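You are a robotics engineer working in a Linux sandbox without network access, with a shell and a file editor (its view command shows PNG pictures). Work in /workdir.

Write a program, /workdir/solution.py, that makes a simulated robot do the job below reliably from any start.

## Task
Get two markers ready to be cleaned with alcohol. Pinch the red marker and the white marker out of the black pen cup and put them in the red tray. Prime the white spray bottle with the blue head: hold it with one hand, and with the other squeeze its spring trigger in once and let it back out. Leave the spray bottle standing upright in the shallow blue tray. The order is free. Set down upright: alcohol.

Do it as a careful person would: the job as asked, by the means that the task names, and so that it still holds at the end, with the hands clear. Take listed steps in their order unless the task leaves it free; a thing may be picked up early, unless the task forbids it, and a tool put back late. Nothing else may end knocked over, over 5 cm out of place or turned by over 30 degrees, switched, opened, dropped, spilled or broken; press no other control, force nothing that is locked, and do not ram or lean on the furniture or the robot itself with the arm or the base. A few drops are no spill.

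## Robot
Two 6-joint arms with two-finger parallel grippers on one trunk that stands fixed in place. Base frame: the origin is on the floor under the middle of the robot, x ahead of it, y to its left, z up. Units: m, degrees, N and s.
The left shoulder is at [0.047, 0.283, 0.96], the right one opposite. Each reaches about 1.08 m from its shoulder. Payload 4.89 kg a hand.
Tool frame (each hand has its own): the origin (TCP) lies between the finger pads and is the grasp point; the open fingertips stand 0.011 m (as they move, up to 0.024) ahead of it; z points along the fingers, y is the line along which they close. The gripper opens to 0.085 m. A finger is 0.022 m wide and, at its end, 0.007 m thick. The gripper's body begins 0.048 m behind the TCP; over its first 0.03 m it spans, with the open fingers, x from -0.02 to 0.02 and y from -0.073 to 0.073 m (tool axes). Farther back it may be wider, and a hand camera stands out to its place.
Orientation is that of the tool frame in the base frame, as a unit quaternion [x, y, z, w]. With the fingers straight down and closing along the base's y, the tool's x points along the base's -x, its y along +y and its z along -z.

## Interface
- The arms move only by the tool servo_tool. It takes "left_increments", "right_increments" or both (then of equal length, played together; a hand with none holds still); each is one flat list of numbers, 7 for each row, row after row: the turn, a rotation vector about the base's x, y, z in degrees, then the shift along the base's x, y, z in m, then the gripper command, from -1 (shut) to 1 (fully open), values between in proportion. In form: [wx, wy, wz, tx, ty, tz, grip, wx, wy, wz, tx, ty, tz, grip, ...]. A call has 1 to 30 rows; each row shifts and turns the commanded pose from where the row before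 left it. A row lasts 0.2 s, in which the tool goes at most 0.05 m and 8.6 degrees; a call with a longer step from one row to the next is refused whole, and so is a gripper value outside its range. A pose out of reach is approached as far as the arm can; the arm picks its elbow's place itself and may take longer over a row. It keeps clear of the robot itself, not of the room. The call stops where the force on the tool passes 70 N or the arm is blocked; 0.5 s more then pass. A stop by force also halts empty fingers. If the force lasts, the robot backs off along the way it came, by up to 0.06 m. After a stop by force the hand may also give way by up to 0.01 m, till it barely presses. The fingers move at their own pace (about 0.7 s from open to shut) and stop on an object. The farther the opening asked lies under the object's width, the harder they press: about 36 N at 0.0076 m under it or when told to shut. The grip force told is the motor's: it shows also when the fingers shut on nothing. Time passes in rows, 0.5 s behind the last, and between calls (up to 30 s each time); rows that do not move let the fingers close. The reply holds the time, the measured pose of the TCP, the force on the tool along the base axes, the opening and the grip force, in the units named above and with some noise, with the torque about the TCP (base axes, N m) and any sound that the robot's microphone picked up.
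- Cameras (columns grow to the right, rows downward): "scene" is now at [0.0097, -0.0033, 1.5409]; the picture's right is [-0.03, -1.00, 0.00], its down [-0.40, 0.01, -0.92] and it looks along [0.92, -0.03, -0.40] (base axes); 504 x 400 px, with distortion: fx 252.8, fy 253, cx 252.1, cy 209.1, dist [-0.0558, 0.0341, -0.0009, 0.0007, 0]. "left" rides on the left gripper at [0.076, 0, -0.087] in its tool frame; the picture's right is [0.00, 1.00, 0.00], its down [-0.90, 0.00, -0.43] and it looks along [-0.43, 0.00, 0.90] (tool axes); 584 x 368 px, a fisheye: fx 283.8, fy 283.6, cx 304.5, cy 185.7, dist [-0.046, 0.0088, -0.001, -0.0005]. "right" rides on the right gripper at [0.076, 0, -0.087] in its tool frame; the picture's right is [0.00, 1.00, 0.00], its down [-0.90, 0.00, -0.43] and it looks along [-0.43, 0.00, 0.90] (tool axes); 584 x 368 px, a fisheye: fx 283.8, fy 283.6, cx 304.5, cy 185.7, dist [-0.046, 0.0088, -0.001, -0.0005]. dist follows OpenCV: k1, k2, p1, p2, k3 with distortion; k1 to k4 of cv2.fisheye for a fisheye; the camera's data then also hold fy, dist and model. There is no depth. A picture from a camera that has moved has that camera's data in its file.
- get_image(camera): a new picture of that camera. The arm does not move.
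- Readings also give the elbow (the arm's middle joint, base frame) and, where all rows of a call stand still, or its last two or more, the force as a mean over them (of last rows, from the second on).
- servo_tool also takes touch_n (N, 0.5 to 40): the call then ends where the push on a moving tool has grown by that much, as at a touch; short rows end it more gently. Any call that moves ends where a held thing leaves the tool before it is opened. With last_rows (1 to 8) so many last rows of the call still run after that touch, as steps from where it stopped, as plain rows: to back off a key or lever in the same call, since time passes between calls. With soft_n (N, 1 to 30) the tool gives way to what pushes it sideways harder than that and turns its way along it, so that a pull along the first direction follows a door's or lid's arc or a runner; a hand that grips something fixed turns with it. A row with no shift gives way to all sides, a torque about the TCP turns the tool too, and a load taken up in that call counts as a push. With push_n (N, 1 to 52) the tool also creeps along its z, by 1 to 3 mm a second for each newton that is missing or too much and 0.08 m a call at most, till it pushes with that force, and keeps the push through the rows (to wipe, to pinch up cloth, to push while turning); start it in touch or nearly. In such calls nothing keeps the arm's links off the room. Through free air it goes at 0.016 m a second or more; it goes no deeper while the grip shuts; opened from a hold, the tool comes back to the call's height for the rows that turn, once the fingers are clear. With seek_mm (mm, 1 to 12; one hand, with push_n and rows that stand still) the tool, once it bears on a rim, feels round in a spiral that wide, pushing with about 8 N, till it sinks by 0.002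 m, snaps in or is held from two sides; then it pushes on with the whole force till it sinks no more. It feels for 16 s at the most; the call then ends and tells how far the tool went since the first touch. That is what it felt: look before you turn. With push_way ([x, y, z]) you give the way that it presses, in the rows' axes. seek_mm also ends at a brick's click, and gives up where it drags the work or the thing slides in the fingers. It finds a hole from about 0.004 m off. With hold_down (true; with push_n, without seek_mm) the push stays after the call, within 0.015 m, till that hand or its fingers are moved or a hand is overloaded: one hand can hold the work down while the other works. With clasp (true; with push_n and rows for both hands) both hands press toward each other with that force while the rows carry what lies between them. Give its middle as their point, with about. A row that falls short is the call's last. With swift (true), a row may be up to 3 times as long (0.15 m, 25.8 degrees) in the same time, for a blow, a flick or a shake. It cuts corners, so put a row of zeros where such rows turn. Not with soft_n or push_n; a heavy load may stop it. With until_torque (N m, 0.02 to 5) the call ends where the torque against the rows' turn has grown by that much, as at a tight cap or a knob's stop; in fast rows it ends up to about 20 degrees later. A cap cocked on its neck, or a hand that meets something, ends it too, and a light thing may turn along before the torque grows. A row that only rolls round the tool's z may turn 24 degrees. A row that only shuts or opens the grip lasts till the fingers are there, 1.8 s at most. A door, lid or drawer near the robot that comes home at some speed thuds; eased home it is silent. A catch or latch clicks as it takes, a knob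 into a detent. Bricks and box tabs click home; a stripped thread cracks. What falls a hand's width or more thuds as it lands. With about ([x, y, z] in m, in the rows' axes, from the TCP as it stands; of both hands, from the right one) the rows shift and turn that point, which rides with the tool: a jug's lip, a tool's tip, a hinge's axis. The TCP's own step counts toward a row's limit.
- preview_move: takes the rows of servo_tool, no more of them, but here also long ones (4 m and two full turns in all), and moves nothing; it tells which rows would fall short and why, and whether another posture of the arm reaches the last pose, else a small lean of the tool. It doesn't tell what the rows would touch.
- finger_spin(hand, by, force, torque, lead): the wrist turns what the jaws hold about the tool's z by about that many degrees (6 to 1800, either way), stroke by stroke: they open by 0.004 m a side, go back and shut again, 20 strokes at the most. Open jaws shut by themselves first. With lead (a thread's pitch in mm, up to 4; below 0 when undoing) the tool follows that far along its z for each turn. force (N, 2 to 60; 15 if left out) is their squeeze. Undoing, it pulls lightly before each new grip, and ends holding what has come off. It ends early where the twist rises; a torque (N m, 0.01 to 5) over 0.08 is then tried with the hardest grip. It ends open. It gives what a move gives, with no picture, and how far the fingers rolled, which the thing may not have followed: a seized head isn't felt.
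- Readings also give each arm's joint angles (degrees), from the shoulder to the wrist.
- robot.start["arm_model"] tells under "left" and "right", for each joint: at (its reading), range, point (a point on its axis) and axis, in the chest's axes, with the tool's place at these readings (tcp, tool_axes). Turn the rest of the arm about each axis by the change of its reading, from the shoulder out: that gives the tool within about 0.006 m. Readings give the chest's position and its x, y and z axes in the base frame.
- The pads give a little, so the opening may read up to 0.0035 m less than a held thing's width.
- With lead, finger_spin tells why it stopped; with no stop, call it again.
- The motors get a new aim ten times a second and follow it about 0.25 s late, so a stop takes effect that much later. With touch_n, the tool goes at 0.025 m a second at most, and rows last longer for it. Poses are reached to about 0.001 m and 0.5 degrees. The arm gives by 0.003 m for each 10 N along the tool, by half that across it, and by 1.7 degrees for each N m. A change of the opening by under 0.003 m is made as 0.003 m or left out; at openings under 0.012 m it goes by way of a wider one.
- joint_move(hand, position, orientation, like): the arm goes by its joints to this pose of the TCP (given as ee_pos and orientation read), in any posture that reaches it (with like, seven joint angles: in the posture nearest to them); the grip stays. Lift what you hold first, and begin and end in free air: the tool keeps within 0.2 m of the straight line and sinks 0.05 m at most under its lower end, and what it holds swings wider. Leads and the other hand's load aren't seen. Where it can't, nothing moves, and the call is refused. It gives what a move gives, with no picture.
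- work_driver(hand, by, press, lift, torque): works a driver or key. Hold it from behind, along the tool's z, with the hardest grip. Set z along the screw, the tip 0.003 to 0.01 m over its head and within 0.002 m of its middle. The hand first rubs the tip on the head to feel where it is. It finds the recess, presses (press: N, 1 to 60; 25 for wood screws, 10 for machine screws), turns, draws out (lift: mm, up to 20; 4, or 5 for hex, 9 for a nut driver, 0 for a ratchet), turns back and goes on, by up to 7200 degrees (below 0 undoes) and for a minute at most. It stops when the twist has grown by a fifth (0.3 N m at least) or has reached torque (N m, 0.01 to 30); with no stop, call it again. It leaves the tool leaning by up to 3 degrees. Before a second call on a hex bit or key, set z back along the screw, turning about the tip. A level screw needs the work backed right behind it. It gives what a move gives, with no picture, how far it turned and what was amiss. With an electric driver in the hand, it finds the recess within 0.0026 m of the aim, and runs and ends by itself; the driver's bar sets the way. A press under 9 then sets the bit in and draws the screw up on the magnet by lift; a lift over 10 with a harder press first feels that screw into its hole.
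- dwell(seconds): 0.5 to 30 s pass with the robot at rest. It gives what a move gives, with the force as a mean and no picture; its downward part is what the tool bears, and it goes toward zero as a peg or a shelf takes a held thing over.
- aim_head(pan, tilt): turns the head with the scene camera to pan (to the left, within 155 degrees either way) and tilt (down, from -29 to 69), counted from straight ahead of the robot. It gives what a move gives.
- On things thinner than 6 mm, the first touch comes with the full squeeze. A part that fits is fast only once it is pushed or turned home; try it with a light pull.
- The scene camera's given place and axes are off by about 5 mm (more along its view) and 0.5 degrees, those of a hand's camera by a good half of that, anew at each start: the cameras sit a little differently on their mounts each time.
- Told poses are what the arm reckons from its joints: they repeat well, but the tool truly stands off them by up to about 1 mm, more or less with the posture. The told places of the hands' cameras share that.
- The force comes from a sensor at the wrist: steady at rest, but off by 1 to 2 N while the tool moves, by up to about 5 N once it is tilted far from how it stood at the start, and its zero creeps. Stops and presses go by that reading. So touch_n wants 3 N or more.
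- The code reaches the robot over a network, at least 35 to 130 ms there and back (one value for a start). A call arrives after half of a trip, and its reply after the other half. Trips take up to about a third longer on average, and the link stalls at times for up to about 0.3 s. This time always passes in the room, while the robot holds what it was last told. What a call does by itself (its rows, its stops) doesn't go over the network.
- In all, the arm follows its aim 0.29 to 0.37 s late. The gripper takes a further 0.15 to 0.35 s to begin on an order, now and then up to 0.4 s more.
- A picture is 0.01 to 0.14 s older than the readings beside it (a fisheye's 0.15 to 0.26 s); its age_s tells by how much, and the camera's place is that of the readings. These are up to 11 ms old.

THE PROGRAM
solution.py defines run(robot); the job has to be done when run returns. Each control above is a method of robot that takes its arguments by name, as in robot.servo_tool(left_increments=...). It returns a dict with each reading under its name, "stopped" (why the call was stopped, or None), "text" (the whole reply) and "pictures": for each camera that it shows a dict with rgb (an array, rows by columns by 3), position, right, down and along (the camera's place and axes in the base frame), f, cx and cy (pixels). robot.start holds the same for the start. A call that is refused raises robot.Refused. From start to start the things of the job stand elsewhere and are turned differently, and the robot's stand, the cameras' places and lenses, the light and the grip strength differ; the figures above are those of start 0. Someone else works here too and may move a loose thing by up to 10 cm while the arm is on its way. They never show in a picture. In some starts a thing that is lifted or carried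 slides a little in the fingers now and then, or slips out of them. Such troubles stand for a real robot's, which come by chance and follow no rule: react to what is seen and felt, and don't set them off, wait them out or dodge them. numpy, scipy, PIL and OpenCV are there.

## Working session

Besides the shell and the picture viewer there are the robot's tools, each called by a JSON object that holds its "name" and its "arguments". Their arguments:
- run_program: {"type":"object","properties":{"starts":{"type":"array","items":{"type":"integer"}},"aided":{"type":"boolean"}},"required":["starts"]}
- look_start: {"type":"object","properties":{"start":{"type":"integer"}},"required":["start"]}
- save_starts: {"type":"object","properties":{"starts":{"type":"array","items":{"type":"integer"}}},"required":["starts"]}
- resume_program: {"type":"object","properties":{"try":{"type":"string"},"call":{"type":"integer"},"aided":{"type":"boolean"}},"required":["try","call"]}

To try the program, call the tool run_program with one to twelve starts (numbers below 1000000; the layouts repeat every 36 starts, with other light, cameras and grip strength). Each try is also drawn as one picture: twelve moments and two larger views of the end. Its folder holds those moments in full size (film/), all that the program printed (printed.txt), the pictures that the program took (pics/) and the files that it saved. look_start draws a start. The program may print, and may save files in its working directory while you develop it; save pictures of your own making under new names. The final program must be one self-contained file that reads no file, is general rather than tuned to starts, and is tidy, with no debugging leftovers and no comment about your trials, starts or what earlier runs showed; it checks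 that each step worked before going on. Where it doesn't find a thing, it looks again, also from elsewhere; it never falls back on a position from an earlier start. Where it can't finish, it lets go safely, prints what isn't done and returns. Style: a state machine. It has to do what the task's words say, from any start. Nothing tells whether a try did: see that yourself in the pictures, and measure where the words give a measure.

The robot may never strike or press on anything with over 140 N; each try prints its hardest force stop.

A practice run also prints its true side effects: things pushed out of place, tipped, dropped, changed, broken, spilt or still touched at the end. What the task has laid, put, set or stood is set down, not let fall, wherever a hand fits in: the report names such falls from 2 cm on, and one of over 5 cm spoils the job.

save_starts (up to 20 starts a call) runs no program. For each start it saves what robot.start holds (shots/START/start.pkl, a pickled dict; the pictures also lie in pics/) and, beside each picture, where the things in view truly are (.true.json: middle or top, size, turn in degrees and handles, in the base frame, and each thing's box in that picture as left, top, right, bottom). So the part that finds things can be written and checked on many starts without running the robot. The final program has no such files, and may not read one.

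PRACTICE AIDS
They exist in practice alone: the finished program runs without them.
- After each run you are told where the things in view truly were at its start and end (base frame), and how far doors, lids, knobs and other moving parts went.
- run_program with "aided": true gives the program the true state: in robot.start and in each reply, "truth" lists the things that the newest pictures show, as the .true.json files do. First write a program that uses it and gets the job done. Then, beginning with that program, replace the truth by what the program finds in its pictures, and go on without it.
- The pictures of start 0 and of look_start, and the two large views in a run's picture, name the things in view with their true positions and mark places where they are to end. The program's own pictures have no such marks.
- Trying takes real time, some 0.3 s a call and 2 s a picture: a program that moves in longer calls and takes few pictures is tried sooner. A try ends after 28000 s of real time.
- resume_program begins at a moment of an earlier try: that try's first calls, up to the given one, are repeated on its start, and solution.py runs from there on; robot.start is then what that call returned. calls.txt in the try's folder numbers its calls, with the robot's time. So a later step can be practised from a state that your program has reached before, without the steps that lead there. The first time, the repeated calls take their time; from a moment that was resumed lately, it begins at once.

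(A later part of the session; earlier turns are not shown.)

```bash
cd /workdir && cat src/a_head.py src/b_arm.py src/c_world.py
```

```text
"""Lays the red and the white marker in the red tray, primes the spray bottle and stands it in the blue tray.

The head camera finds the things roughly; the hand cameras measure them by fitting their outlines. Every move is
planned on a model of the arms and of what stands on the desk. The job itself is the state machine in Job.
Units are m, degrees and N; a pose is a 4 x 4 matrix in the base frame.
"""
import copy
import itertools
from collections import namedtuple
from contextlib import suppress
from enum import Enum, auto
from functools import cached_property

import cv2
import numpy as np
from scipy import ndimage, optimize
from scipy.spatial.distance import cdist
from scipy.spatial.transform import Rotation, Slerp

DESK = 1.05
UP = np.array([0.0, 0.0, 1.0])


class Setback(Exception):
    """A step did not work out; the job takes stock and goes on."""


# ---------------------------------------------------------------- geometry

def unit(vector):
    return vector / np.maximum(np.linalg.norm(vector, axis=-1, keepdims=True), 1e-12)


def dot(a, b):
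    return np.sum(a * b, axis=-1)


def triple(x, y, z):
    return np.stack(np.broadcast_arrays(x, y, z), axis=-1).astype(float)


def way(heading, pitch=0.0):
    """The direction with this heading that points down by pitch."""
    heading, pitch = np.radians(heading), np.radians(pitch)
    return triple(np.cos(heading) * np.cos(pitch), np.sin(heading) * np.cos(pitch), -np.sin(pitch))


def heading_of(vector):
    return np.degrees(np.arctan2(vector[..., 1], vector[..., 0]))


def frame(origin, x, z):
    origin, x, z = np.broadcast_arrays(origin, x, z)
    pose = np.zeros(origin.shape[:-1] + (4, 4))
    pose[..., :3, :] = np.stack([x, np.cross(z, x), z, origin], axis=-1)
    pose[..., 3, 3] = 1.0
    return pose


def standing(origin, yaw=0.0):
    return frame(origin, way(yaw), UP)


def aimed(origin, heading, pitch, camera_up):
    """A tool pose whose fingers close along a level line."""
    return frame(origin, way(heading, pitch - 90.0) * (1 if camera_up else -1), way(heading, pitch))


def twist(steps):
    """Poses for rows of a shift and a rotation vector."""
    axes = Rotation.from_rotvec(steps[..., 3:], degrees=True).as_matrix()
    return frame(steps[..., :3], axes[..., 0], axes[..., 2])


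def shifted(pose, shift):
    return frame(pose[..., :3, 3] + shift, pose[..., :3, 0], pose[..., :3, 2])


def backed(pose, distance):
    return shifted(pose, -distance * pose[..., :3, 2])


def placed(pose, points):
    return points @ np.swapaxes(pose[..., :3, :3], -1, -2) + pose[..., None, :3, 3]


def turn_between(a, b):
    return Rotation.from_matrix(b[..., :3, :3] @ np.swapaxes(a[..., :3, :3], -1, -2)).as_rotvec(degrees=True)


def apart(a, b):
    """The distance and the angle between two poses."""
    return np.linalg.norm(b[..., :3, 3] - a[..., :3, 3], axis=-1), np.linalg.norm(turn_between(a, b), axis=-1)


def line(a, b, spacing=0.012):
    """Poses on the straight way from a to b."""
    distance, angle = apart(a, b)
    share = np.linspace(0, 1, int(max(distance / spacing, angle / 4)) + 2)[:, None]
    axes = Rotation.from_rotvec(share * turn_between(a, b), degrees=True).as_matrix() @ a[:3, :3]
    return frame(a[:3, 3] + share * (b[:3, 3] - a[:3, 3]), axes[:, :, 0], axes[:, :, 2])


def combinations(*values):
    return [grid.ravel() for grid in np.meshgrid(*values, indexing="ij")]


def balls(xs, ys, zs, radius):
    return np.column_stack(combinations(xs, ys, zs, [radius]))


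def rim_distance(points, half, corner):
    """Signed distance, seen from above, from a rounded rectangle about the origin."""
    over = np.abs(points[..., :2]) - np.asarray(half) + corner
    return np.linalg.norm(np.maximum(over, 0), axis=-1) + np.minimum(over.max(axis=-1), 0) - corner


def ring(half, corner, z, x=0.0):
    """Points round a level rounded rectangle."""
    out = way(np.arange(9, 360, 18.0))
    return corner * out + np.sign(out) * [half[0] - corner, half[1] - corner, 0] + [x, 0, z]


# ---------------------------------------------------------------- the things

Prism = namedtuple("Prism", "half corner low high x wall", defaults=(0.0, None))
Part = namedtuple("Part", "colour corners probes")


class Shape:
    """Prisms to keep clear of, convex parts that show in one colour, and balls that stand for it in the hand.

    A screen is a piece of the thing itself that may hide its parts.
    """

    def __init__(self, prisms, parts=(), load=None, screens=()):
        self.prisms, self.parts, self.load, self.screens = prisms, parts, load, screens
        self.corners = np.vstack([ring(p.half, p.corner, z, p.x) for p in prisms for z in (p.low, p.high)])

    def offset(self, a, b):
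        """How far the shape stands out of one of these poses when it takes the other."""
        return cdist(placed(a, self.corners), placed(b, self.corners)).min(axis=1).max()


def rod(radius, low, high, wall=None):
    return Prism((radius, radius), radius, low, high, wall=wall)


def turned(*profile):
    """The corners of a round part, from pairs of radius and height."""
    return np.vstack([ring((radius, radius), radius, z) for radius, z in profile])


def boxed(half, corner, *profile):
    """The corners of a part with a rounded rectangle for a plan, from pairs of inset and height."""
    return np.vstack([ring(np.subtract(half, inset), max(corner - inset, 0.002), z) for inset, z in profile])


def slab(outline, half_width):
    return np.array([(x, y, z) for x, z in outline for y in (-half_width, half_width)])


def marker_shape(colour):
    return Shape([rod(MARKER_RADIUS, -MARKER_HALF, MARKER_HALF)],
                 [Part(colour, turned((0.0064, -MARKER_HALF), (0.0064, MARKER_HALF)), 72)],
                 balls([0], [0], np.linspace(-0.069, 0.069, 24), MARKER_RADIUS))


def tray_shape(colour, half, height):
    return Shape([Prism(half, TRAY_CORNER, 0, height, wall=TRAY_WALL)],
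                 [Part(colour, boxed(half, TRAY_CORNER, (0.003, 0), (0, height)), 64)])


MARKER_RADIUS, MARKER_HALF = 0.007, 0.075
CUP_RADIUS, CUP_HEIGHT = 0.045, 0.095
BOTTLE_HALF, BODY_HALF, BODY_CORNER, NECK_RADIUS = 0.106, (0.033, 0.025), 0.007, 0.015
FIGURE_RADIUS, FIGURE_HEIGHT = 0.017, 0.052
RED_HALF, BLUE_HALF = (0.100, 0.065), (0.120, 0.070)
TRAY_CORNER, TRAY_WALL, TRAY_FLOOR = 0.018, 0.004, 0.004

# A marker's origin is its middle and its z runs along it. The other things have theirs in the middle of the foot.
CUP = Shape([rod(CUP_RADIUS, 0, CUP_HEIGHT, wall=0.004)],
            [Part("black", turned((CUP_RADIUS, 0), (CUP_RADIUS, CUP_HEIGHT)), 48)])
FIGURE = Shape([rod(FIGURE_RADIUS, 0, FIGURE_HEIGHT)],
               [Part("grey", turned((0.017, 0), (0.017, 0.005), (0.009, 0.015)), 24),
                Part("grey", turned((0.0135, 0.035), (0.0135, 0.048)), 16)])
TRUNK = Shape([Prism((0.14, 0.14), 0.08, 0, 1.65)])
# The bottle's x runs toward the nozzle.
NOZZLE = Shape([Prism((0.0055, 0.009), 0.002, 0.192, 0.210, 0.0535)])
BOTTLE = Shape([Prism(BODY_HALF, BODY_CORNER, 0, 0.103), rod(NECK_RADIUS, 0.1, 0.18),
                Prism((0.050, 0.012), 0.002, 0.179, 0.212, 0.009), Prism((0.011, 0.012), 0.002, 0.168, 0.18, -0.029),
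                Prism((0.006, 0.007), 0.002, 0.142, 0.186, 0.041)],
               [Part("blue", slab([(-0.033, 0.200), (-0.024, 0.209), (0.042, 0.212), (0.045, 0.209), (0.045, 0.190),
                                   (0.012, 0.181), (-0.017, 0.179), (-0.038, 0.179)], 0.012), 48),
                Part("blue", slab([(-0.040, 0.170), (-0.037, 0.168), (-0.017, 0.179), (-0.033, 0.200)], 0.012), 12),
                Part("white", boxed(BODY_HALF, BODY_CORNER, (0.003, 0), (0, 0.005), (0, 0.09), (0.006, 0.102)), 32),
                Part("white", turned((NECK_RADIUS, 0.124), (NECK_RADIUS, 0.167)), 12)],
               np.vstack([balls([-0.022, 0, 0.022], [-0.014, 0.014], [0.012, 0.04, 0.065, 0.09], 0.013),
                          balls([0], [0], [0.125, 0.155], 0.018), balls([0.041], [0], [0.15, 0.17], 0.008),
                          balls([-0.022, 0, 0.022, 0.042], [0], [0.196], 0.018)]), [NOZZLE])
# The bottle may lie on either side, on its back or on its nozzle.
BOTTLE_LYING = [frame(triple(0, 0, BODY_HALF[1]), way(side), way(0)) for side in (90, -90)]
BOTTLE_LYING += [frame(triple(0, 0, BODY_HALF[0]), way(0, side - rise), way(0, -rise)) for side, rise in ((-90, 2.4), (90, 7.4))]


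class Thing:
    """A thing on the desk. Its pose is None while it is not found, and its doubt tells how far off that may be."""

    def __init__(self, name, shape, pose=None, doubt=0.0):
        self.name, self.shape, self.pose, self.doubt = name, shape, pose, doubt
        self.misses = []

    @property
    def measured(self):
        return self.pose is not None and not self.doubt

    @property
    def place(self):
        return self.pose[:3, 3]

    @property
    def middle(self):
        return np.mean(self.bounds(), axis=0)

    @property
    def upright(self):
        return self.pose[2, 2] > 0.99

    @property
    def lowest(self):
        return self.bounds()[0][2] + self.doubt

    def local(self, points):
        return (points - self.place) @ self.pose[:3, :3]

    def bounds(self):
        corners = placed(self.pose, self.shape.corners)
        return corners.min(axis=0) - self.doubt, corners.max(axis=0) + self.doubt

    def surrounds(self, points):
        """Which points lie, seen from above, within the rim of this tray or cup."""
        return self.pose is not None and rim_distance(self.local(points), *self.shape.prisms[0][:2]) < 0

    def distance(self, points):
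        points = self.local(points)
        nearest = np.inf
        for prism in self.shape.prisms:
            side = rim_distance(points - [prism.x, 0, 0], prism.half, prism.corner)
            if prism.wall:
                side = np.abs(side + prism.wall / 2) - prism.wall / 2
            end = np.maximum(prism.low - points[..., 2], points[..., 2] - prism.high)
            outside = np.hypot(np.maximum(side, 0), np.maximum(end, 0))
            nearest = np.minimum(nearest, outside + np.minimum(np.maximum(side, end), 0))
        return nearest - self.doubt


class Desk:
    """A map of the desk: its edge, the bare wood, and the rest of its top, where low clutter may lie."""
    CELL, CLUTTER = 0.01, 0.025
    CORNER = np.array([-0.5, -1.6])
    POINTS = triple(*np.meshgrid(CORNER[0] + CELL * np.arange(210), CORNER[1] + CELL * np.arange(320),
                                 indexing="ij"), DESK)

    def __init__(self, top, bare):
        self.beyond = self.CELL * (ndimage.distance_transform_edt(~top) - ndimage.distance_transform_edt(top))
        self.room = self.CELL * ndimage.distance_transform_edt(bare)
        self.clutter = self.CLUTTER * ndimage.binary_dilation(~bare & (self.beyond < -0.02), iterations=4)

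    def read(self, layer, points):
        cell = np.rint((points[..., :2] - self.CORNER) / self.CELL).astype(int)
        return layer[np.clip(cell[..., 0], 0, layer.shape[0] - 1), np.clip(cell[..., 1], 0, layer.shape[1] - 1)]

    def distance(self, points, wary=False):
        beyond, above = self.read(self.beyond, points), points[..., 2] - DESK - wary * self.read(self.clutter, points)
        return np.where(beyond > 0, np.hypot(beyond, np.maximum(above, 0)), above)


# ---------------------------------------------------------------- the arms

OPEN = 0.085
MOUNT = np.array([0.06, 0.42, 0.96])
UPPER_ARM, FOREARM, SIDE_STEP, WRIST, HAND = 0.425, 0.392, 0.134, 0.100, 0.242
JOINT_RANGE = np.array([[-120, 120], [-60, 100], [10, 155], [-62, 268], [-170, 170], [-171, 171]], float)
WRIST_LOCK = 12.0
# How far the hand may swing to the side before it meets the forearm, by the angles of the other two wrist joints.
FOLD_BY_TIP = [-65, 5, 25, 45, 65, 220, 245, 270], [10, 114, 130, 144, 155, 155, 142, 130]
FOLD_BY_ROLL = [15, 25, 85, 105], [155, 142, 142, 155]
CAMERA_AT, CAMERA_TILT = np.array([0.076, 0.0, -0.087]), 25.5
HEAD_HEIGHT = 1.53
PAD_BALLS, INNER_BALLS = 30, 18

# An arm has two postures. With the wrist flipped, the hand lies level close over the desk, its camera on top.
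REST = {False: np.array([-15.0, -10, 45, 35, 90, 0]), True: np.array([-15.0, -10, 60, -40, -90, 0])}
GATE = {False: np.array([-35.0, -10, 60, 0, 25, 0]), True: np.array([-35.0, -10, 60, 0, -25, 0])}


def fingertip(width):
    """How far the fingertips stand ahead of the TCP at this opening."""
    return np.sqrt(0.0571 ** 2 - (width / 2 - 0.005) ** 2) - 0.032


def hand_balls(width):
    """Balls that fill the hand, in the tool frame: fingers, palm, camera and barrel."""
    tip, sides = fingertip(width), np.array([-1, 1])
    knuckle = np.array([0.050 + 0.13 * width, -0.068 - 0.2 * width])
    links = np.linspace([width / 2 + 0.013, tip - 0.045], knuckle, 4)
    return np.vstack([balls([-0.007, 0, 0.007], sides * (width / 2 + 0.004), tip - np.linspace(0.004, 0.034, 5), 0.004),
                      *[balls([-0.009, 0.009], sides * y, [z], 0.011) for y, z in links],
                      balls([0], [-0.03, 0, 0.03], [-0.068, -0.092], 0.020),
                      [[0.082, 0, -0.102, 0.023], [0.052, 0, -0.117, 0.014]],
                      balls([0], [0], np.linspace(-0.262, -0.128, 6), 0.044)])


def joint_room(joints):
    """How far the joints are from the ends of their ranges, from a locked wrist, and from folding the hand onto the arm."""
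    tip, side, roll = np.split(joints[..., 3:], 3, axis=-1)
    fold = np.minimum(np.interp(np.where(side < 0, 190 - tip, tip), *FOLD_BY_TIP),
                      np.interp(np.sign(side) * roll % 180, *FOLD_BY_ROLL))
    return np.concatenate([joints - JOINT_RANGE[:, 0], JOINT_RANGE[:, 1] - joints,
                           np.abs(side) - WRIST_LOCK, fold - np.abs(side)], axis=-1)


def strain(joints):
    """A cost that grows as the joints run out of room."""
    return np.nan_to_num(np.sum(np.maximum(1 - joint_room(joints) / 20, 0) ** 2, axis=-1), nan=np.inf)


class Cloud:
    """An obstacle made of balls."""

    def __init__(self, centres, radii):
        self.centres, self.radii = centres, radii

    def bounds(self):
        return (self.centres - self.radii[:, None]).min(axis=0), (self.centres + self.radii[:, None]).max(axis=0)

    def distance(self, points):
        return (cdist(points, self.centres) - self.radii).min(axis=1)


class Arm:
    """The model and the last readings of one arm. The right arm is the mirror image of the left."""

    def __init__(self, name):
        self.name = name
        self.mirror = np.array([1.0, 1.0 if name == "left" else -1.0, 1.0])
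        self.mount = MOUNT * self.mirror
        self.joints = self.pose = self.width = self.squeeze = self.force = None
        self.asked_width = OPEN
        self.held = self.held_width = None
        self.hold = self.slide_way = None  # How the held thing sits, and which way it may slide, in the tool frame.

    def update(self, reply):
        reading = {key[len(self.name) + 1:]: value for key, value in reply.items() if key.startswith(self.name)}
        axes = Rotation.from_quat(reading["orientation"]).as_matrix()
        self.pose = frame(np.array(reading["ee_pos"]), axes[:, 0], axes[:, 2])
        self.joints = np.delete(reading["joint angles"], 2)
        self.width, self.squeeze = reading["grip_width"], reading["grip_force"]
        self.force = np.array(reading.get("mean force", reading["wrist_force"]))
        if self.held:
            self.held.pose = self.pose @ self.hold

    @property
    def flipped(self):
        return bool(self.joints[4] < 0)

    @property
    def load(self):
        return load_balls(self.held.shape, self.hold) if self.held else None

    def chain(self, joints):
        """The tool pose, and the links as (from, to, radius, number of balls), for rows of joint angles."""
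        swing, lean, bend, tip, side, roll = np.moveaxis(np.asarray(joints, float), -1, 0)
        across = way(90 - swing)
        upper, fore, link, down = (way(-swing, angle) for angle in
                                   (lean - 90, lean + bend - 90, lean + bend - tip, lean + bend - tip + 90))
        side, roll = np.radians(side)[..., None], np.radians(roll)[..., None]
        z = np.sin(side) * down - np.cos(side) * across
        x = np.sin(roll) * np.cross(z, link) - np.cos(roll) * link
        elbow = MOUNT + UPPER_ARM * upper
        end = elbow + FOREARM * fore
        wrist = end - SIDE_STEP * across
        links = [(MOUNT + 0.12 * upper - 0.138 * across, elbow - 0.138 * across, 0.056, 7),
                 (elbow - 0.155 * across, elbow - 0.01 * across, 0.062, 4),
                 (elbow - 0.007 * across, end - 0.007 * across, 0.046, 10),
                 (end + 0.012 * across, wrist, 0.047, 5),
                 (wrist - 0.02 * link, wrist + WRIST * link, 0.047, 4)]
        tool = frame((wrist + WRIST * link + HAND * z) * self.mirror, x * self.mirror, z * self.mirror)
        return tool, [(a * self.mirror, b * self.mirror, radius, count) for a, b, radius, count in links]

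    def forward(self, joints):
        return self.chain(joints)[0]

    def inverse(self, pose, flipped):
        """The joint angles for tool poses in this posture; NaN where there are none."""
        x, z, origin = (pose[..., :3, column] * self.mirror for column in (0, 2, 3))
        centre = origin - HAND * z - MOUNT
        sign = -1 if flipped else 1
        with np.errstate(invalid="ignore"):
            heading = heading_of(centre) + np.degrees(np.arcsin(SIDE_STEP / np.hypot(centre[..., 0], centre[..., 1])))
            ahead, across = way(heading), way(heading + 90)
            side = sign * np.arccos(np.clip(-dot(z, across), -1, 1))
            slope = np.degrees(np.arctan2(sign * dot(z, ahead), sign * z[..., 2])) - 180
            link = way(heading, slope)
            wrist = centre - WRIST * link
            out, up = dot(wrist, ahead), wrist[..., 2]
            bend = np.arccos((out ** 2 + up ** 2 - UPPER_ARM ** 2 - FOREARM ** 2) / (2 * UPPER_ARM * FOREARM))
            lean = np.arctan2(out, up) - np.arctan2(FOREARM * np.sin(bend), UPPER_ARM + FOREARM * np.cos(bend))
            tip = (np.degrees(lean + bend) - slope + 77) % 360 - 77
            roll = np.arctan2(dot(x, np.cross(z, link)), -dot(x, link))
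            joints = np.stack([-heading, np.degrees(lean), np.degrees(bend), tip, np.degrees(side), np.degrees(roll)], -1)
            return np.where(np.all(joint_room(joints) > 0, axis=-1, keepdims=True), joints, np.nan)

    def body(self, joints, width, load=None):
        """Centres and radii of the balls that fill the links, the hand and its load, and how many are the links'."""
        tool, links = self.chain(joints)
        hand = hand_balls(width) if load is None else np.vstack([hand_balls(width), load])
        centres = [np.linspace(a, b, count, axis=-2) for a, b, _, count in links]
        radii = np.concatenate([np.full(count, radius) for _, _, radius, count in links])
        return np.concatenate(centres + [placed(tool, hand[:, :3])], axis=-2), np.append(radii, hand[:, 3]), len(radii)

    def cloud(self, joints=None, width=None, load=None):
        """The room that the arm takes up, as it stands or at rows of joint angles."""
        joints = np.atleast_2d(self.joints if joints is None else joints)
        centres, radii, _ = self.body(joints, self.width if width is None else width, load)
        return Cloud(centres.reshape(-1, 3), np.tile(radii, len(joints)))


def load_balls(shape, hold):
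    return np.column_stack([placed(hold, shape.load[:, :3]), shape.load[:, 3]])


# ---------------------------------------------------------------- clearance and routes

FAR = 0.06
ROUGH, SLIGHT = 0.035, 0.005
SAG = 0.025  # A load may slide down in the fingers, so it is carried that much higher over other things.
FIGURES = Shape([Prism(BLUE_HALF, TRAY_CORNER, 0, FIGURE_HEIGHT)])
JOINT_WEIGHTS = np.array([2, 2, 2, 1, 1, 0.5])
SWERVES, RISES = list(itertools.product((0, 0.08, 0.18, -0.1), (0, -0.12, 0.12))), (0, 0.025, 0.045, 0.08, 0.13, 0.19)


class World:
    """What is known of the arms, the desk and the things on it."""

    def __init__(self):
        self.arms = [Arm("left"), Arm("right")]
        self.desk = Desk(Desk.POINTS[..., 0] > 0.45, np.zeros(Desk.POINTS.shape[:2], bool))
        self.trunk = Thing("trunk", TRUNK, standing(np.array([-0.03, 0, 0])))
        self.bottle = Thing("spray bottle", BOTTLE)
        self.cup = Thing("pen cup", CUP)
        self.red_tray = Thing("red tray", tray_shape("red", RED_HALF, 0.035))
        self.blue_tray = Thing("blue tray", tray_shape("teal", BLUE_HALF, 0.025))
        self.markers = [Thing("white marker", marker_shape("white")), Thing("red marker", marker_shape("scarlet"))]
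        self.vessels = [self.red_tray, self.cup, self.blue_tray]
        self.fixtures = [self.bottle, *self.vessels]
        self.figures = []
        self.random, self.unrest = np.random.default_rng(0), 0.0

    def other(self, arm):
        return self.arms[arm is self.arms[0]]

    def floor(self, points):
        """The points, moved down to the floor of a tray or the cup, or else to the desk."""
        raised = False
        for vessel in self.vessels:
            raised = raised | vessel.surrounds(points)
        return triple(points[..., 0], points[..., 1], DESK + TRAY_FLOOR * raised)

    def things(self, without=()):
        """The things whose places are known. Till the blue tray is measured, its figures count as one block."""
        tray = self.blue_tray
        things = [*self.fixtures, *self.markers]
        if tray.measured:
            things += self.figures
        elif tray not in without:
            things.append(Thing("figures", FIGURES, tray.pose, tray.doubt))
        return [thing for thing in things if thing.pose is not None and thing not in without]

    def measured(self, without):
        return [thing for thing in self.things([without]) if thing.measured]

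    def vessel_of(self, thing):
        """The tray or cup in which a thing rests, or else the thing itself."""
        return next((vessel for vessel in self.vessels if thing not in self.vessels and vessel.surrounds(thing.place)), thing)

    def contents(self, vessel):
        return [thing for thing in self.things([vessel, *(arm.held for arm in self.arms)]) if self.vessel_of(thing) is vessel]

    def mistrust(self, thing):
        """Takes a thing to be only roughly where it was, and with it the vessel that holds it and all in there."""
        vessel = self.vessel_of(thing)
        for other in [vessel, *self.contents(vessel)]:
            other.doubt = ROUGH

    def put(self, thing, pose, doubt):
        """Gives a thing the pose in which it is seen. Markers that are roughly in it go along."""
        for other in self.contents(thing):
            if other in self.markers and other.doubt == ROUGH:
                other.pose = shifted(other.pose, pose[:3, 3] - thing.place)
        thing.pose, thing.doubt = pose, doubt

    def whim(self, count):
        """Chance costs. They grow with the setbacks, so that a plan which has failed is not made again."""
        return self.unrest * self.random.random(count)

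    def clearance(self, arm, joints, width=None, load=None, without=(), partner=None, sag=0.0):
        """The least gap, up to FAR, round the arm for each row of joint angles; -inf for a row out of reach.

        Unless partner tells where the other arm is, it counts as parked if its hand is empty.
        """
        joints = np.atleast_2d(joints)
        gaps = np.full(len(joints), -np.inf)
        valid = ~np.isnan(joints[:, 0])
        if not valid.any():
            return gaps
        centres, radii, links = arm.body(joints[valid], arm.width if width is None else width, load)
        gap = np.minimum(FAR, self.desk.distance(centres, wary=radii > 0.015) - radii - 0.01 * (radii > 0.045))
        hand, inner = slice(links + PAD_BALLS, None), slice(INNER_BALLS)
        own = np.linalg.norm(centres[:, hand, None] - centres[:, None, inner], axis=-1)
        gap[:, 0] = np.minimum(gap[:, 0], np.min(own - radii[hand, None] - radii[inner], axis=(1, 2)))
        if load is not None and sag:
            centres = np.concatenate([centres, centres[:, -len(load):] - sag * UP], axis=1)
            radii, gap = np.append(radii, load[:, 3]), np.hstack([gap, gap[:, -len(load):]])
        other = self.other(arm)
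        partner = partner or other.cloud(None if other.held else REST[other.flipped])
        for obstacle in self.things([*without, arm.held]) + [self.trunk, partner]:
            low, high = obstacle.bounds()
            reach = (radii + FAR)[:, None]
            near = np.all((centres > low - reach) & (centres < high + reach), axis=-1)
            if near.any():
                gap[near] = np.minimum(gap[near], obstacle.distance(centres[near]) - radii[near.nonzero()[1]])
        gaps[valid] = gap.min(axis=1)
        return gaps

    def sweep(self, arm, flipped, start, goal, **how):
        """The gaps along a straight move of the tool; -inf if the arm cannot follow it."""
        joints = arm.inverse(line(start, goal), flipped)
        if not np.all(np.abs(np.diff(joints, axis=0)) < 25):
            return np.array([-np.inf])
        return self.clearance(arm, joints, **how)

    def route(self, arm, goal, level=False, scatter=False):
        """Legs (rows of joint angles) that lead the arm to the goal in its present posture, or None.

        The legs run straight in the joints; level legs run straight in the room, so that a load stays upright.
        A load is carried low and away from the desk's edge, as far as that can be done. The stops between the legs
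        lie above and beside the two ends or, with scatter, anywhere near them.
        """
        if np.isnan(goal[0]):
            return None
        start, flipped, margin = arm.joints, arm.flipped, 0.02 if arm.held else 0.03
        how = dict(load=arm.load, partner=self.other(arm).cloud(), sag=SAG)
        ends = [arm.forward(start), arm.forward(goal)]
        end_gaps = self.clearance(arm, [start, goal], **how)
        if end_gaps[1] < -0.002:
            return None
        stops = [[start], [goal]]
        for pose, other, found in zip(ends, ends[::-1], stops):
            back, onward = (unit((place - pose[:3, 3]) * [1, 1, 0]) for place in (arm.mount, other[:3, 3]))
            steps = [reach * back + side * np.cross(UP, back) for reach, side in SWERVES] + [0.06 * onward, 0.11 * onward]
            poses = shifted(pose, np.array([rise * UP + step for rise in RISES for step in steps][1:]))
            joints = arm.inverse(arm.forward(self.random.normal(found[0], 20, (150, 6))) if scatter else poses, flipped)
            found.extend(joints[self.clearance(arm, joints, **how) > margin])
        chains = [[start, a, b, b, goal] for a, b in itertools.product(*stops)]
        if not level:
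            chains += [[start, a, REST[flipped], b, goal] for a, b in itertools.product(stops[0][::5], stops[1][::5])]
        steps = np.linalg.norm(np.diff(chains, axis=1) * JOINT_WEIGHTS, axis=2)
        places = arm.forward(np.array(chains)[:, 1:-1])[..., :3, 3]
        risk = places[..., 2] + np.maximum(self.desk.read(self.desk.beyond, places) + 0.15, 0)
        costs = steps.sum(axis=1) + 5 * np.count_nonzero(steps, axis=1) + bool(arm.held) * risk @ [1000, 500, 500]
        legs, least_room = {}, min(joint_room(start).min(), 0) - 2

        def leg(a, b):
            key = (a.tobytes(), b.tobytes())
            if key not in legs:
                if level:
                    joints = np.vstack([a, arm.inverse(line(arm.forward(a), arm.forward(b), 0.02), flipped)[1:]])
                else:
                    joints = np.linspace(a, b, int(np.abs((b - a) * JOINT_WEIGHTS).max() / 3) + 2)
                legs[key] = None
                if np.all(np.abs(np.diff(joints, axis=0)) < 25) and joint_room(joints).min() > least_room:
                    poses = arm.forward(joints)
                    needed = margin
                    for pose, gap in zip(ends, end_gaps):
                        distance, angle = apart(pose[None], poses)
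                        needed = np.minimum(needed, gap - 0.003 + 0.05 * np.maximum(distance + angle / 500 - 0.03, 0))
                    if all(np.all(self.clearance(arm, joints[part], **how) >= needed[part])
                           for part in (slice(2, None, 5), slice(None))):
                        legs[key] = joints
            return legs[key]

        for number in np.argsort(costs):
            pairs = [(a, b) for a, b in itertools.pairwise(chains[number]) if a is not b]
            if len(legs) > 500:
                break
            if all(leg(a, b) is not None for a, b in pairs[:1] + pairs[:0:-1]):
                return [leg(a, b) for a, b in pairs]
        return None
```

```bash
cd /workdir && cat src/d_plan.py src/e_drive.py
```

```text
# ---------------------------------------------------------------- plans for looking

def shortfall(gap, wanted):
    """0 for a gap as wide as wanted, 1 for none."""
    return np.clip(1 - gap / wanted, 0, None)


def plan_view(world, arms, target, distance, elevation, subjects=(), sights=(), legs=None):
    """The arm and the joint angles from which a hand camera best sees the target, from another side than before.

    With legs, on which the other arm brings its load there, the view keeps clear of them and is from that hand's side.
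    """
    heading, slope, span, off = combinations(np.arange(0, 360, 15.0), [15, 25, 35, 45, 55, 65],
                                             distance * np.array([1, 1.25, 1.6, 2.1]), [-10, 4, -22])
    sight = way(heading, slope)
    cost = np.abs(slope - elevation) / 30 + 2 * np.log(span / distance) + np.abs(off + 10) / 20 + world.whim(len(off))
    for earlier in sights:
        cost += 6 * shortfall(np.degrees(np.arccos(np.clip(sight @ earlier, -1, 1))), 45)
    rays = target - np.linspace(0.1, 1, 14)[:, None, None] * span[:, None] * sight
    for thing in world.things(subjects):
        if thing.bounds()[1][2] > target[2]:
            cost += 4 * shortfall(np.maximum(thing.distance(rays).min(axis=0), 0), 0.035)
    partner = None
    if legs:
        holder, path = world.other(arms[0]), np.vstack(legs)
        partner = holder.cloud(np.vstack([path[::3], path[-1]]), load=holder.load)
        gaps = holder.cloud(path[-1]).distance(rays[3:].reshape(-1, 3)).reshape(-1, len(span)).min(axis=0)
        cost += 6 * shortfall(np.maximum(gaps, 0), 0.05) + 5 * shortfall(np.abs(sight @ holder.forward(path[-1])[:3, 1]), 0.8)
    options = []
    for arm, flipped, camera_up in itertools.product(arms, (False, True), (False, True)):
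        poses = aimed(rays[-1], heading, slope - (CAMERA_TILT + off) * (1 if camera_up else -1), camera_up)
        joints = arm.inverse(shifted(poses, -poses[:, :3, :3] @ CAMERA_AT), flipped)
        travel = np.linalg.norm(np.nan_to_num(joints - (arm.joints if flipped == arm.flipped else REST[flipped])), axis=1)
        total = cost + strain(joints) + 1.5 * (flipped != arm.flipped) + travel / 200
        best = np.argsort(total)[:min(150, np.isfinite(total).sum())]
        clear = world.clearance(arm, joints[best], OPEN, partner=partner) > 0.045
        options += [(total[i], arm, joints[i]) for i in best[clear]]
    if not options:
        raise Setback("no hand camera gets a view")
    return min(options, key=lambda option: option[0])[1:]


# ---------------------------------------------------------------- plans for the markers

PINCH_OPEN, PINCH_RELEASE, PINCH_RUN = 0.040, 0.023, 0.07
LAY_HOVER = 0.055

Pinch = namedtuple("Pinch", "cost arm flipped pose lift")
Lay = namedtuple("Lay", "cost pose")


def lowest_pad(poses, *widths):
    """The height of the fingertips' lowest point in these tool poses, at any of these openings."""
    pads = np.vstack([hand_balls(width)[:PAD_BALLS] for width in widths])
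    return np.min(placed(poses, pads[:, :3])[..., 2] - pads[:, 3], axis=1)


def plan_lay(world, arm, flipped, marker, hold, site):
    """The best tool pose in which the marker, held like this, lies flat in the red tray or on a site of its size."""
    end, skew, across, bank = combinations([0, 180], np.arange(-36, 37, 12.0), np.arange(-0.033, 0.034, 0.0055),
                                           np.arange(-30, 31, 15.0))
    axis = way(end + skew)
    middle = across[:, None] * way(skew + 90)
    inside = -np.maximum(*(rim_distance(middle + sign * MARKER_HALF * axis, RED_HALF, TRAY_CORNER) for sign in (-1, 1)))
    inside -= TRAY_WALL + MARKER_RADIUS
    facing = hold[:3, :3].T @ [0, 0, -1.0]
    upward = np.cos(np.radians(bank))[:, None] * UP + np.sin(np.radians(bank))[:, None] * np.cross(axis, UP)
    poses = site @ frame(middle, upward, axis) @ standing(np.zeros(3), -heading_of(facing)) @ np.linalg.inv(hold)
    load = load_balls(marker.shape, hold)
    marker_low = placed(poses, load[:, :3])[..., 2].min(axis=1) - MARKER_RADIUS
    drop = np.maximum(marker_low - lowest_pad(poses, 2 * MARKER_RADIUS) + 0.001, 0)
    poses = shifted(poses, (world.floor(site[:3, 3])[2] + drop - marker_low)[:, None] * UP)
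    joints = arm.inverse(poses, flipped)
    cost = strain(joints) + strain(arm.inverse(shifted(poses, LAY_HOVER * UP), flipped))
    cost += 2 * shortfall(inside, 0.012) + 40 * drop + np.abs(bank) / 40 + np.abs(skew) / 40 + world.whim(len(end))
    if not any(world.red_tray.surrounds(other.place) for other in world.things([marker]) if other in world.markers):
        cost += 4 * shortfall(np.abs(across), 0.016)
    cost += 5 * (drop > 0.017)
    cost[(inside < 0.002) | (drop > 0.04)] = np.inf
    keep = np.argsort(cost)[:min(200, np.isfinite(cost).sum())]
    raised = arm.inverse(shifted(poses[keep], 0.006 * UP), flipped)
    gap = world.clearance(arm, raised, PINCH_RELEASE, load, without=[marker])
    cost = np.where(gap > 0.002, cost[keep] + 3 * shortfall(gap, 0.008), np.inf)
    if not np.isfinite(cost).any():
        return None
    return Lay(cost.min(), poses[keep][cost.argmin()])


def plan_pinch(world, marker):
    """The best way to pinch a marker where it stands or lies so that the same hand can lay it in the red tray."""
    heading, pitch, along, depth, side = combinations(np.arange(0, 360, 7.5), [30, 45, 60, 75, 89],
                                                      [0.040, 0.054, 0, -0.040], [0.010, 0.004], [1, -1])
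    z, axis = way(heading, pitch), marker.pose[:3, 2]
    y = np.cross(z, axis)
    origin = marker.place + along[:, None] * axis - (fingertip(2 * MARKER_RADIUS) - depth)[:, None] * z
    poses = frame(origin, np.cross(unit(y) * side[:, None], z), z)
    rise = np.maximum(world.floor(origin)[:, 2] + 0.0015 - lowest_pad(poses, 2 * MARKER_RADIUS, PINCH_OPEN), 0)
    poses = shifted(poses, rise[:, None] * UP)
    cost = (0.010 - depth + rise) * 150 + np.abs(along) * 10 + np.abs(unit(y)[:, 2]) + world.whim(len(y))
    keep = (np.linalg.norm(y, axis=1) > 0.6) & (world.cup.distance(origin + 0.015 * z) > 0.008) & (rise < depth - 0.001)
    lift = 0.05 * UP
    if world.cup.surrounds(marker.place):
        keep &= origin[:, 2] > DESK + CUP_HEIGHT + 0.02
        lift = (DESK + CUP_HEIGHT + SAG + 0.022 - marker.lowest) * UP
    poses, cost, options = poses[keep], cost[keep], []
    for arm, flipped in itertools.product(world.arms, (False, True)):
        joints = arm.inverse(poses, flipped)
        total = cost + strain(joints) + strain(arm.inverse(shifted(poses, lift), flipped)) + 0.3 * flipped
        total += np.linalg.norm(world.red_tray.place - arm.mount)
        joints[~np.isfinite(total)] = np.nan
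        gap = world.clearance(arm, joints, 2 * MARKER_RADIUS, without=[marker])
        joints[gap < 0.001] = np.nan
        gap = np.minimum(gap, world.clearance(arm, joints, PINCH_OPEN, without=[marker]))
        total += 3 * shortfall(gap, 0.007)
        options += [Pinch(total[i], arm, flipped, poses[i], lift) for i in np.flatnonzero(gap > 0.001)]
    best, lays = None, {}
    for option in sorted(options, key=lambda option: option.cost):
        if best and option.cost > best.cost - 0.3 or len(lays) > 120:
            break
        _, arm, flipped, pose, _ = option
        hold = np.linalg.inv(pose) @ marker.pose
        key = (arm.name, flipped, *np.rint(hold[:3, 2] * 12), *np.rint(hold[:3, 3] * 200))
        if key not in lays:
            lays[key] = plan_lay(world, arm, flipped, marker, hold, world.red_tray.pose)
        if not lays[key] or best and option.cost + lays[key].cost > best.cost:
            continue
        if min(*world.sweep(arm, flipped, backed(pose, PINCH_RUN), pose, width=PINCH_OPEN, without=[marker]),
               *world.sweep(arm, flipped, pose, shifted(pose, lift), width=2 * MARKER_RADIUS, without=[marker])) > 0.001:
            best = option._replace(cost=option.cost + lays[key].cost)
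    return best


# ---------------------------------------------------------------- plans for the bottle

FOOT, BODY, SHOULDER, BELOW_TRIGGER, NECK = 0.014, 0.075, 0.119, 0.130, 0.137
FACES = (0, 180, 90, -90)
GRIP_RUN, GRIP_LIFT, NARROW = 0.09, 0.04, 0.043
KNUCKLE_DEPTH, KNUCKLE_HALF = 0.031, 0.0195
TRAY_HOVER = 0.065
TRIGGER_MIDDLE, TRIGGER_HEIGHT, TRIGGER_RUN, HAND_GAP = 0.015, 0.147, 0.10, 0.015
REGRIP_COST = 3.0
LEVEL_ROLL = 100.0  # A hand rolled farther points back at the robot and cannot carry a load level from there.


class Grip:
    """A way to hold the bottle by its body, shoulder or neck. Face 0 is from behind, 180 from the nozzle's side.

    Some cannot stand the bottle; they serve to fetch one that lies too far off.
    """

    def __init__(self, arm, height, face, short, flipped, pitch, camera_up=None):
        self.arm, self.flipped, self.fetches = arm, flipped, camera_up is not None
        if height == BODY:
            room = KNUCKLE_DEPTH * np.cos(np.radians(pitch)) - KNUCKLE_HALF * np.sin(np.radians(abs(pitch)))
            short = max(short, BODY_HALF[face % 180 != 0] - room)
        self.pose = self.first_pose = aimed(height * UP - short * way(face), face, pitch, camera_up if self.fetches else flipped)
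        self.width = {SHOULDER: 0.042, NECK: 2 * NECK_RADIUS}.get(height, 2 * BODY_HALF[face % 180 == 0])
        self.frees_trigger = height == BODY and face % 180 == 0 and flipped and pitch <= 10 and self.leaves_room()
        self.cost = {FOOT: 1.0, BODY: 0.0, SHOULDER: 2.0, NECK: 1.0}[height] + 0.3 * (face % 180 != 0) + 0.1 * (face == 180)
        self.cost += 0.6 * (not flipped) + 50 * max(short - 0.008, 0) + abs(pitch) / 100
        self.opening = next((opening for opening in (OPEN, NARROW) if opening > self.width and self.fits(opening)), None)
        self.cost += 2.5 * (self.opening == NARROW) + REGRIP_COST * self.fetches

    def fits(self, opening):
        """Whether the hand comes in this far open and shuts without meeting the trigger or the head."""
        bottle, top = (Thing("", Shape(prisms), np.eye(4)) for prisms in (BOTTLE.prisms, BOTTLE.prisms[2:]))
        stages = [(backed(self.pose, back), opening) for back in (0, 0.02, 0.04)]
        for pose, width in stages + [(self.pose, (opening + self.width) / 2), (self.pose, self.width)]:
            hand = hand_balls(width)
            centres = placed(pose, hand[:, :3])
            if min(np.min((bottle.distance(centres) - hand[:, 3])[PAD_BALLS:]) + 0.003,
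                   np.min(top.distance(centres) - hand[:, 3])) < 0.003:
                return False
        return True

    def leaves_room(self):
        """Whether the other hand fits in at the trigger."""
        own, other = hand_balls(self.width), hand_balls(OPEN)
        gaps = Cloud(placed(self.pose, own[:, :3]), own[:, 3]).distance(placed(trigger_pose(90, 0), other[:, :3]))
        return np.min(gaps - other[:, 3]) > HAND_GAP + 0.002

    def slid(self):
        """This grip as the bottle now sits in the fingers."""
        grip = copy.copy(self)
        grip.pose = np.linalg.inv(self.arm.hold)
        distance, angle = apart(grip.pose, self.first_pose)
        grip.frees_trigger = self.frees_trigger and distance < 0.012 and angle < 10 and grip.leaves_room()
        return grip


def usable_grips(world, *tables):
    rows = [row for table in tables for row in itertools.product(*table)]
    return [grip for *kind, style in rows for arm in world.arms if (grip := Grip(arm, *kind, *style)).opening]


def standing_grips(world):
    body = [BODY], FACES, (0.008, 0.018), [(True, 0), (True, 10), (True, 18), (False, 28), (False, 38)]
    neck = ([NECK], range(0, 360, 15), [0.006, 0.012],
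            [(True, 0), (True, 12), (True, 24), (False, 14), (False, 24), (False, 32)])
    shoulder = [SHOULDER], range(75, 286, 15), [0.011], [(True, 0), (True, 8), (False, 16)]
    return usable_grips(world, body, neck, shoulder)


def fetching_grips(world):
    body = [BODY], FACES, [0.008], itertools.product([False], range(-45, 46, 15), (False, True))
    foot = [FOOT], FACES, [0.010], itertools.product((False, True), (-45, -60, -72), (False, True))
    return usable_grips(world, body, foot)


def grip_cost(world, grip, feet, lift=GRIP_LIFT, margin=0.004, rough=False):
    """What it costs to take or leave the bottle with this grip at each of these poses; inf where it cannot be done."""
    arm, poses = grip.arm, feet @ grip.pose
    stages = [poses, backed(poses, GRIP_RUN), shifted(poses, lift * UP)]
    joints = [arm.inverse(stage, grip.flipped) for stage in stages]
    carries = (np.abs(joints[0][:, 5]) < LEVEL_ROLL) | (feet[:, 2, 2] < 0.9)
    cost = np.where(carries, sum(strain(rows) for rows in joints) / 2, np.inf)
    if rough:
        return cost
    joints.append(arm.inverse(shifted(poses, (stages[1] - poses)[..., :3, 3] / 2), grip.flipped))
    gap = np.full(len(poses), FAR)
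    for rows in joints:
        rows[~np.isfinite(cost) | (gap < margin)] = np.nan
        gap = np.minimum(gap, world.clearance(arm, rows, grip.opening, without=[world.bottle]))
    return np.where(gap > margin, cost + 2 * shortfall(gap, 0.015), np.inf)


def tray_spots(world):
    """For each yaw, the pose in the blue tray that leaves the bottle the widest gap to figures and walls."""
    tray = world.blue_tray
    xs, ys = combinations(np.arange(-0.09, 0.091, 0.001), np.arange(-0.044, 0.045, 0.002))
    middles, poses, gaps = triple(xs, ys, TRAY_FLOOR), [], []
    figures = [tray.local(figure.place) for figure in world.figures]
    for yaw in np.arange(0, 180, 7.5):
        turn = standing(np.zeros(3), yaw)
        outline = placed(turn, ring(BODY_HALF, BODY_CORNER, 0))[::2]
        gap = -rim_distance(middles[:, None] + outline, BLUE_HALF, TRAY_CORNER).max(axis=1) - TRAY_WALL - 0.001
        walls = gap
        for figure in figures:
            gap = np.minimum(gap, rim_distance((figure - middles) @ turn[:3, :3], BODY_HALF, BODY_CORNER) - FIGURE_RADIUS)
        best = np.argmax(gap + 0.02 * walls)
        poses += [tray.pose @ standing(middles[best], yaw + half) for half in (0, 180)]
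        gaps += [gap[best]] * 2
    return np.array(poses), np.array(gaps)


def plan_stand(world, grip, spots):
    """The cost and the bottle's pose for the best place in the blue tray that this grip reaches."""
    poses, gaps = spots
    usable = gaps > 0.002
    if not usable.any():
        return np.inf, None
    cost = grip_cost(world, grip, poses[usable], TRAY_HOVER, 0.002) + 14 * shortfall(gaps[usable], 0.008)
    return cost.min(), poses[usable][cost.argmin()]


def free_feet(world, held, step, radius=0.055):
    """Poses on bare desk, well away from its edge and from other things, and how crowded they are."""
    points = Desk.POINTS[::step, ::step].reshape(-1, 3)
    room = np.minimum(world.desk.read(world.desk.room, points), -world.desk.read(world.desk.beyond, points) - 0.02)
    for thing in world.things([held]):
        gap = thing.distance(points + (thing.middle[2] - DESK) * UP)
        if thing.shape.prisms[0].wall:
            gap = rim_distance(thing.local(points), *thing.shape.prisms[0][:2]) - thing.doubt
        room = np.minimum(room, gap)
    keep = (room > radius) & (np.linalg.norm(points[:, :2], axis=1) < 1.1)
    index, yaw = combinations(np.flatnonzero(keep), np.arange(0, 360, 15.0))
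    return standing(points[index], yaw), shortfall(room[index], radius + 0.065) + world.whim(len(index)) / 2


def trigger_pose(side, pitch):
    """Where, in the bottle's frame, the fingers span the trigger and the back of the collar."""
    return aimed(triple(TRIGGER_MIDDLE, 0, TRIGGER_HEIGHT) - 0.004 * way(side, pitch), side, pitch, camera_up=True)


def plan_priming(world, grip):
    """Yields, best first, a pose for the bottle low over the desk, and the other hand's pose in the bottle's frame."""
    holder, presser = grip.arm, world.other(grip.arm)
    feet, crowding = free_feet(world, world.bottle, 3)
    options = []
    for lift, side, pitch in itertools.product((GRIP_LIFT, 0.07, 0.11), (90, -90), (0, 10)):
        raised, reach = shifted(feet, lift * UP), trigger_pose(side, pitch)
        joints = [holder.inverse(raised @ np.linalg.inv(holder.hold), True), presser.inverse(raised @ reach, True),
                  presser.inverse(raised @ backed(reach, TRIGGER_RUN), True)]
        cost = sum(strain(rows) for rows in joints) + crowding + 20 * lift + pitch / 30
        cost += 2 * apart(world.bottle.pose[None], feet)[0]
        options += [(cost[i], raised[i], reach, [rows[i] for rows in joints]) for i in np.flatnonzero(np.isfinite(cost))]
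    options.sort(key=lambda option: option[0])
    load = holder.load
    for _, foot, reach, (held, pressing, waiting) in options[:2500]:
        partner = holder.cloud(held, grip.width)
        if (world.clearance(holder, held, grip.width, load, [world.bottle])[0] > 0.018
                and world.clearance(presser, [pressing, waiting], OPEN, None, [world.bottle], partner).min() > HAND_GAP):
            yield foot, reach


def plan_regrip(world, grip, next_costs):
    """Yields, best first, poses on the desk where the bottle can be left with this grip and taken with a better one."""
    if grip.fetches:
        rest = max(BOTTLE_LYING, key=lambda pose: pose[2, :3] @ world.bottle.pose[2, :3])
        middles, crowding = free_feet(world, world.bottle, 4, BOTTLE_HALF + 0.01)
        feet = middles @ shifted(rest, -BOTTLE_HALF * way(0))
        next_costs = {taker: taker.cost for taker in next_costs if not taker.flipped and (rest @ taker.pose)[2, 2] < -0.7}
    else:
        feet, crowding = free_feet(world, world.bottle, 4)
    distance = sum(apart(thing.pose[None], feet)[0] for thing in (world.bottle, world.blue_tray) if thing.pose is not None)
    change = np.abs(grip.arm.inverse(feet @ grip.pose, grip.flipped) - grip.arm.joints).max(axis=1)
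    cost = 2 * crowding + 2 * distance + (change / 90) ** 2 + grip_cost(world, grip, feet, rough=True)
    feet, cost = feet[np.isfinite(cost)], cost[np.isfinite(cost)]
    takers = sorted((taker for taker in next_costs if np.isfinite(next_costs[taker])), key=next_costs.get)[:16]
    if not takers or not len(feet):
        return
    totals = np.array([cost + next_costs[taker] + 2 * grip_cost(world, taker, feet, 0.05, rough=True) for taker in takers])
    leaving = {}
    for flat in np.argsort(totals, axis=None)[:2000]:
        taker, spot = np.unravel_index(flat, totals.shape)
        if not np.isfinite(totals[taker, spot]):
            return
        foot = feet[spot:spot + 1]
        if spot not in leaving:
            leaving[spot] = np.isfinite(grip_cost(world, grip, foot, margin=0.012)[0])
        if leaving[spot] and np.isfinite(grip_cost(world, takers[taker], foot, 0.05, margin=0.018)[0]):
            leaving[spot] = False
            yield foot[0]


def plan_lay_aside(world, arm):
    """Yields ways for the arm to lay the marker that it holds on bare desk nearby."""
    sites, crowding = free_feet(world, arm.held, 4, MARKER_HALF + 0.03)
    for site in sites[np.argsort(crowding + 3 * apart(arm.held.pose[None], sites)[0])[:400:7]]:
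        if lay := plan_lay(world, arm, arm.flipped, arm.held, arm.hold, site):
            yield lay


# ---------------------------------------------------------------- moving

ROW_SHIFT, ROW_TURN, ROWS_A_CALL = 0.035, 7.0, 30
TOUCH, BUMP = 4.0, 8.0


class Driver:
    """Moves the arms and the head, keeps the readings up to date, and raises a Setback where a move fails."""

    def __init__(self, robot, world):
        self.robot, self.world, self.heard = robot, world, ""
        self.note(robot.start)
        for arm in world.arms:
            arm.asked_width = arm.width

    def note(self, reply):
        self.heard = str(reply.get("heard", ""))
        for arm in self.world.arms:
            arm.update(reply)

    def call(self, control, **arguments):
        """Returns why the call was stopped, if it was."""
        try:
            reply = control(**arguments)
        except self.robot.Refused as refusal:
            raise Setback(f"a call was refused: {refusal}") from None
        self.note(reply)
        if "held thing left" in reply["text"]:
            self.note(self.robot.dwell(seconds=1.5))  # The fingers may still catch it by a narrower part.
        for arm in self.world.arms:
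            thing = arm.held
            if thing and arm.width < 0.3 * arm.held_width:
                arm.held = None
                thing.pose, thing.doubt = shifted(thing.pose, (DESK - thing.lowest) * UP), ROUGH
                raise Setback(f"the {thing.name} slipped out of the {arm.name} hand")
            if thing and arm.width < arm.held_width - 0.008:
                arm.held_width = arm.width
                raise Setback(f"the {thing.name} has slid far in the {arm.name} hand")
        return reply["stopped"]

    def servo(self, arm, poses, **options):
        poses = np.concatenate([arm.pose[None], poses])
        rows = np.column_stack([turn_between(poses[:-1], poses[1:]), np.diff(poses[:, :3, 3], axis=0),
                                np.full(len(poses) - 1, np.clip(2 * arm.asked_width / OPEN - 1, -1, 1))])
        return self.call(self.robot.servo_tool, **{f"{arm.name}_increments": rows.ravel().tolist()}, **options)

    def glide(self, arm, poses, speed=1.0, joints=None):
        """Goes through the poses, easing in and out."""
        distance, angle = apart(poses[:-1], poses[1:])
        if joints is not None:
            angle = np.maximum(angle, np.abs(np.diff(joints, axis=0)).max(axis=1))
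        marks = np.append(0, np.cumsum(np.maximum(distance / ROW_SHIFT, angle / ROW_TURN) + 1e-6)) / speed
        count = int(marks[-1]) + 4
        pace = np.clip(np.minimum(np.arange(count), np.arange(count)[::-1]) + 1, 0, 3)
        stops = np.minimum(marks[-1] * np.cumsum(np.append(pace, 0)) / pace.sum(), marks[-1])
        axes = Slerp(marks, Rotation.from_matrix(poses[:, :3, :3]))(stops).as_matrix()
        origins = np.column_stack([np.interp(stops, marks, values) for values in poses[:, :3, 3].T])
        rows = frame(origins, axes[:, :, 0], axes[:, :, 2])
        for part in np.array_split(rows, -(-len(rows) // ROWS_A_CALL)):
            stopped = self.servo(arm, part)
            distance, angle = apart(arm.pose, part[-1])
            if stopped or distance > 0.008 or angle > 4:
                raise Setback(f"the {arm.name} arm did not arrive: {stopped or 'it fell short'}")

    def straight(self, arm, pose, speed=0.4):
        self.glide(arm, np.array([arm.pose, pose]), speed)

    def follow(self, arm, legs):
        if legs is None:
            raise Setback(f"there is no clear way for the {arm.name} arm")
        for joints in legs:
            if np.abs(joints[-1] - joints[0]).max() > 0.05:
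                self.glide(arm, arm.forward(joints), 0.65 if arm.held else 1.0, joints)

    def travel(self, arm, joints):
        """Goes to these joint angles round what is in the way, flipping the wrist on the way if they ask for it."""
        flipped = bool(joints[4] < 0)
        if np.isnan(joints[0]):
            raise Setback(f"a pose is out of the {arm.name} arm's reach")
        if flipped != arm.flipped:
            self.travel(arm, GATE[arm.flipped])
            gate = arm.forward(GATE[flipped])
            self.call(self.robot.joint_move, hand=arm.name, position=gate[:3, 3].tolist(),
                      orientation=Rotation.from_matrix(gate[:3, :3]).as_quat().tolist(),
                      like=np.insert(GATE[flipped], 2, 0).tolist())
            if flipped != arm.flipped:
                raise Setback(f"the {arm.name} wrist did not flip")
        if not (legs := self.world.route(arm, joints)):
            self.back_out(arm)
        self.follow(arm, legs or self.world.route(arm, joints) or self.world.route(arm, joints, scatter=True))

    def feel(self, arm, pose, force=BUMP, step=0.005):
        """Goes slowly and straight to the pose; tells whether the hand or its load touched something on the way."""
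        poses = line(arm.pose, pose, max(step, apart(arm.pose, pose)[0] / (ROWS_A_CALL - 3)))
        return self.servo(arm, np.concatenate([poses[1:], poses[-1:]]), touch_n=force) is not None

    def back_out(self, arm):
        """Draws a hand that is close to something back or up, whichever leads into the clear."""
        if self.world.clearance(arm, arm.joints, load=arm.load)[0] < 0.035:
            goals = [shifted(arm.pose, 0.06 * UP)] + [backed(arm.pose, GRIP_RUN)] * (not arm.held)
            gaps = [self.world.sweep(arm, arm.flipped, arm.pose, goal, load=arm.load) for goal in goals]
            self.feel(arm, goals[np.argmax([gap.mean() + gap.min() for gap in gaps])])

    def park(self, arm):
        if np.abs(arm.joints - REST[arm.flipped]).max() > 3:
            self.travel(arm, REST[arm.flipped])

    def set_width(self, arm, width):
        """Moves the fingers and waits till they are there."""
        if abs(width - arm.asked_width) > 0.002:
            arm.asked_width = width
            self.servo(arm, np.array([arm.pose] * 7))

    def grasp(self, arm, thing, width, hold):
        """Shuts the fingers on a thing of this width, or opens them again if they do not find it."""
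        before = arm.asked_width
        self.set_width(arm, 0.0)
        found = arm.width
        if not width - 0.005 < found < width + 0.004:
            self.set_width(arm, before)
            self.world.mistrust(thing)
            raise Setback(f"the fingers shut at {found:.3f} m, which is not the {thing.name}")
        arm.held, arm.hold, arm.held_width = thing, hold, found
        arm.slide_way = unit(-arm.pose[2, :3] * [1, 0, 1])

    def release(self, arm, width):
        if arm.held:
            arm.held.doubt, arm.held = SLIGHT, None
        self.set_width(arm, width)

    def let_go(self, arm):
        """Lowers whatever the fingers pinch till it is borne, and opens them a little."""
        self.feel(arm, shifted(arm.pose, (DESK - arm.pose[2, 3]) * UP), TOUCH)
        self.release(arm, min(arm.width + 0.02, OPEN))

    def aim_head(self, pan):
        self.call(self.robot.aim_head, pan=float(pan), tilt=35.0)
```

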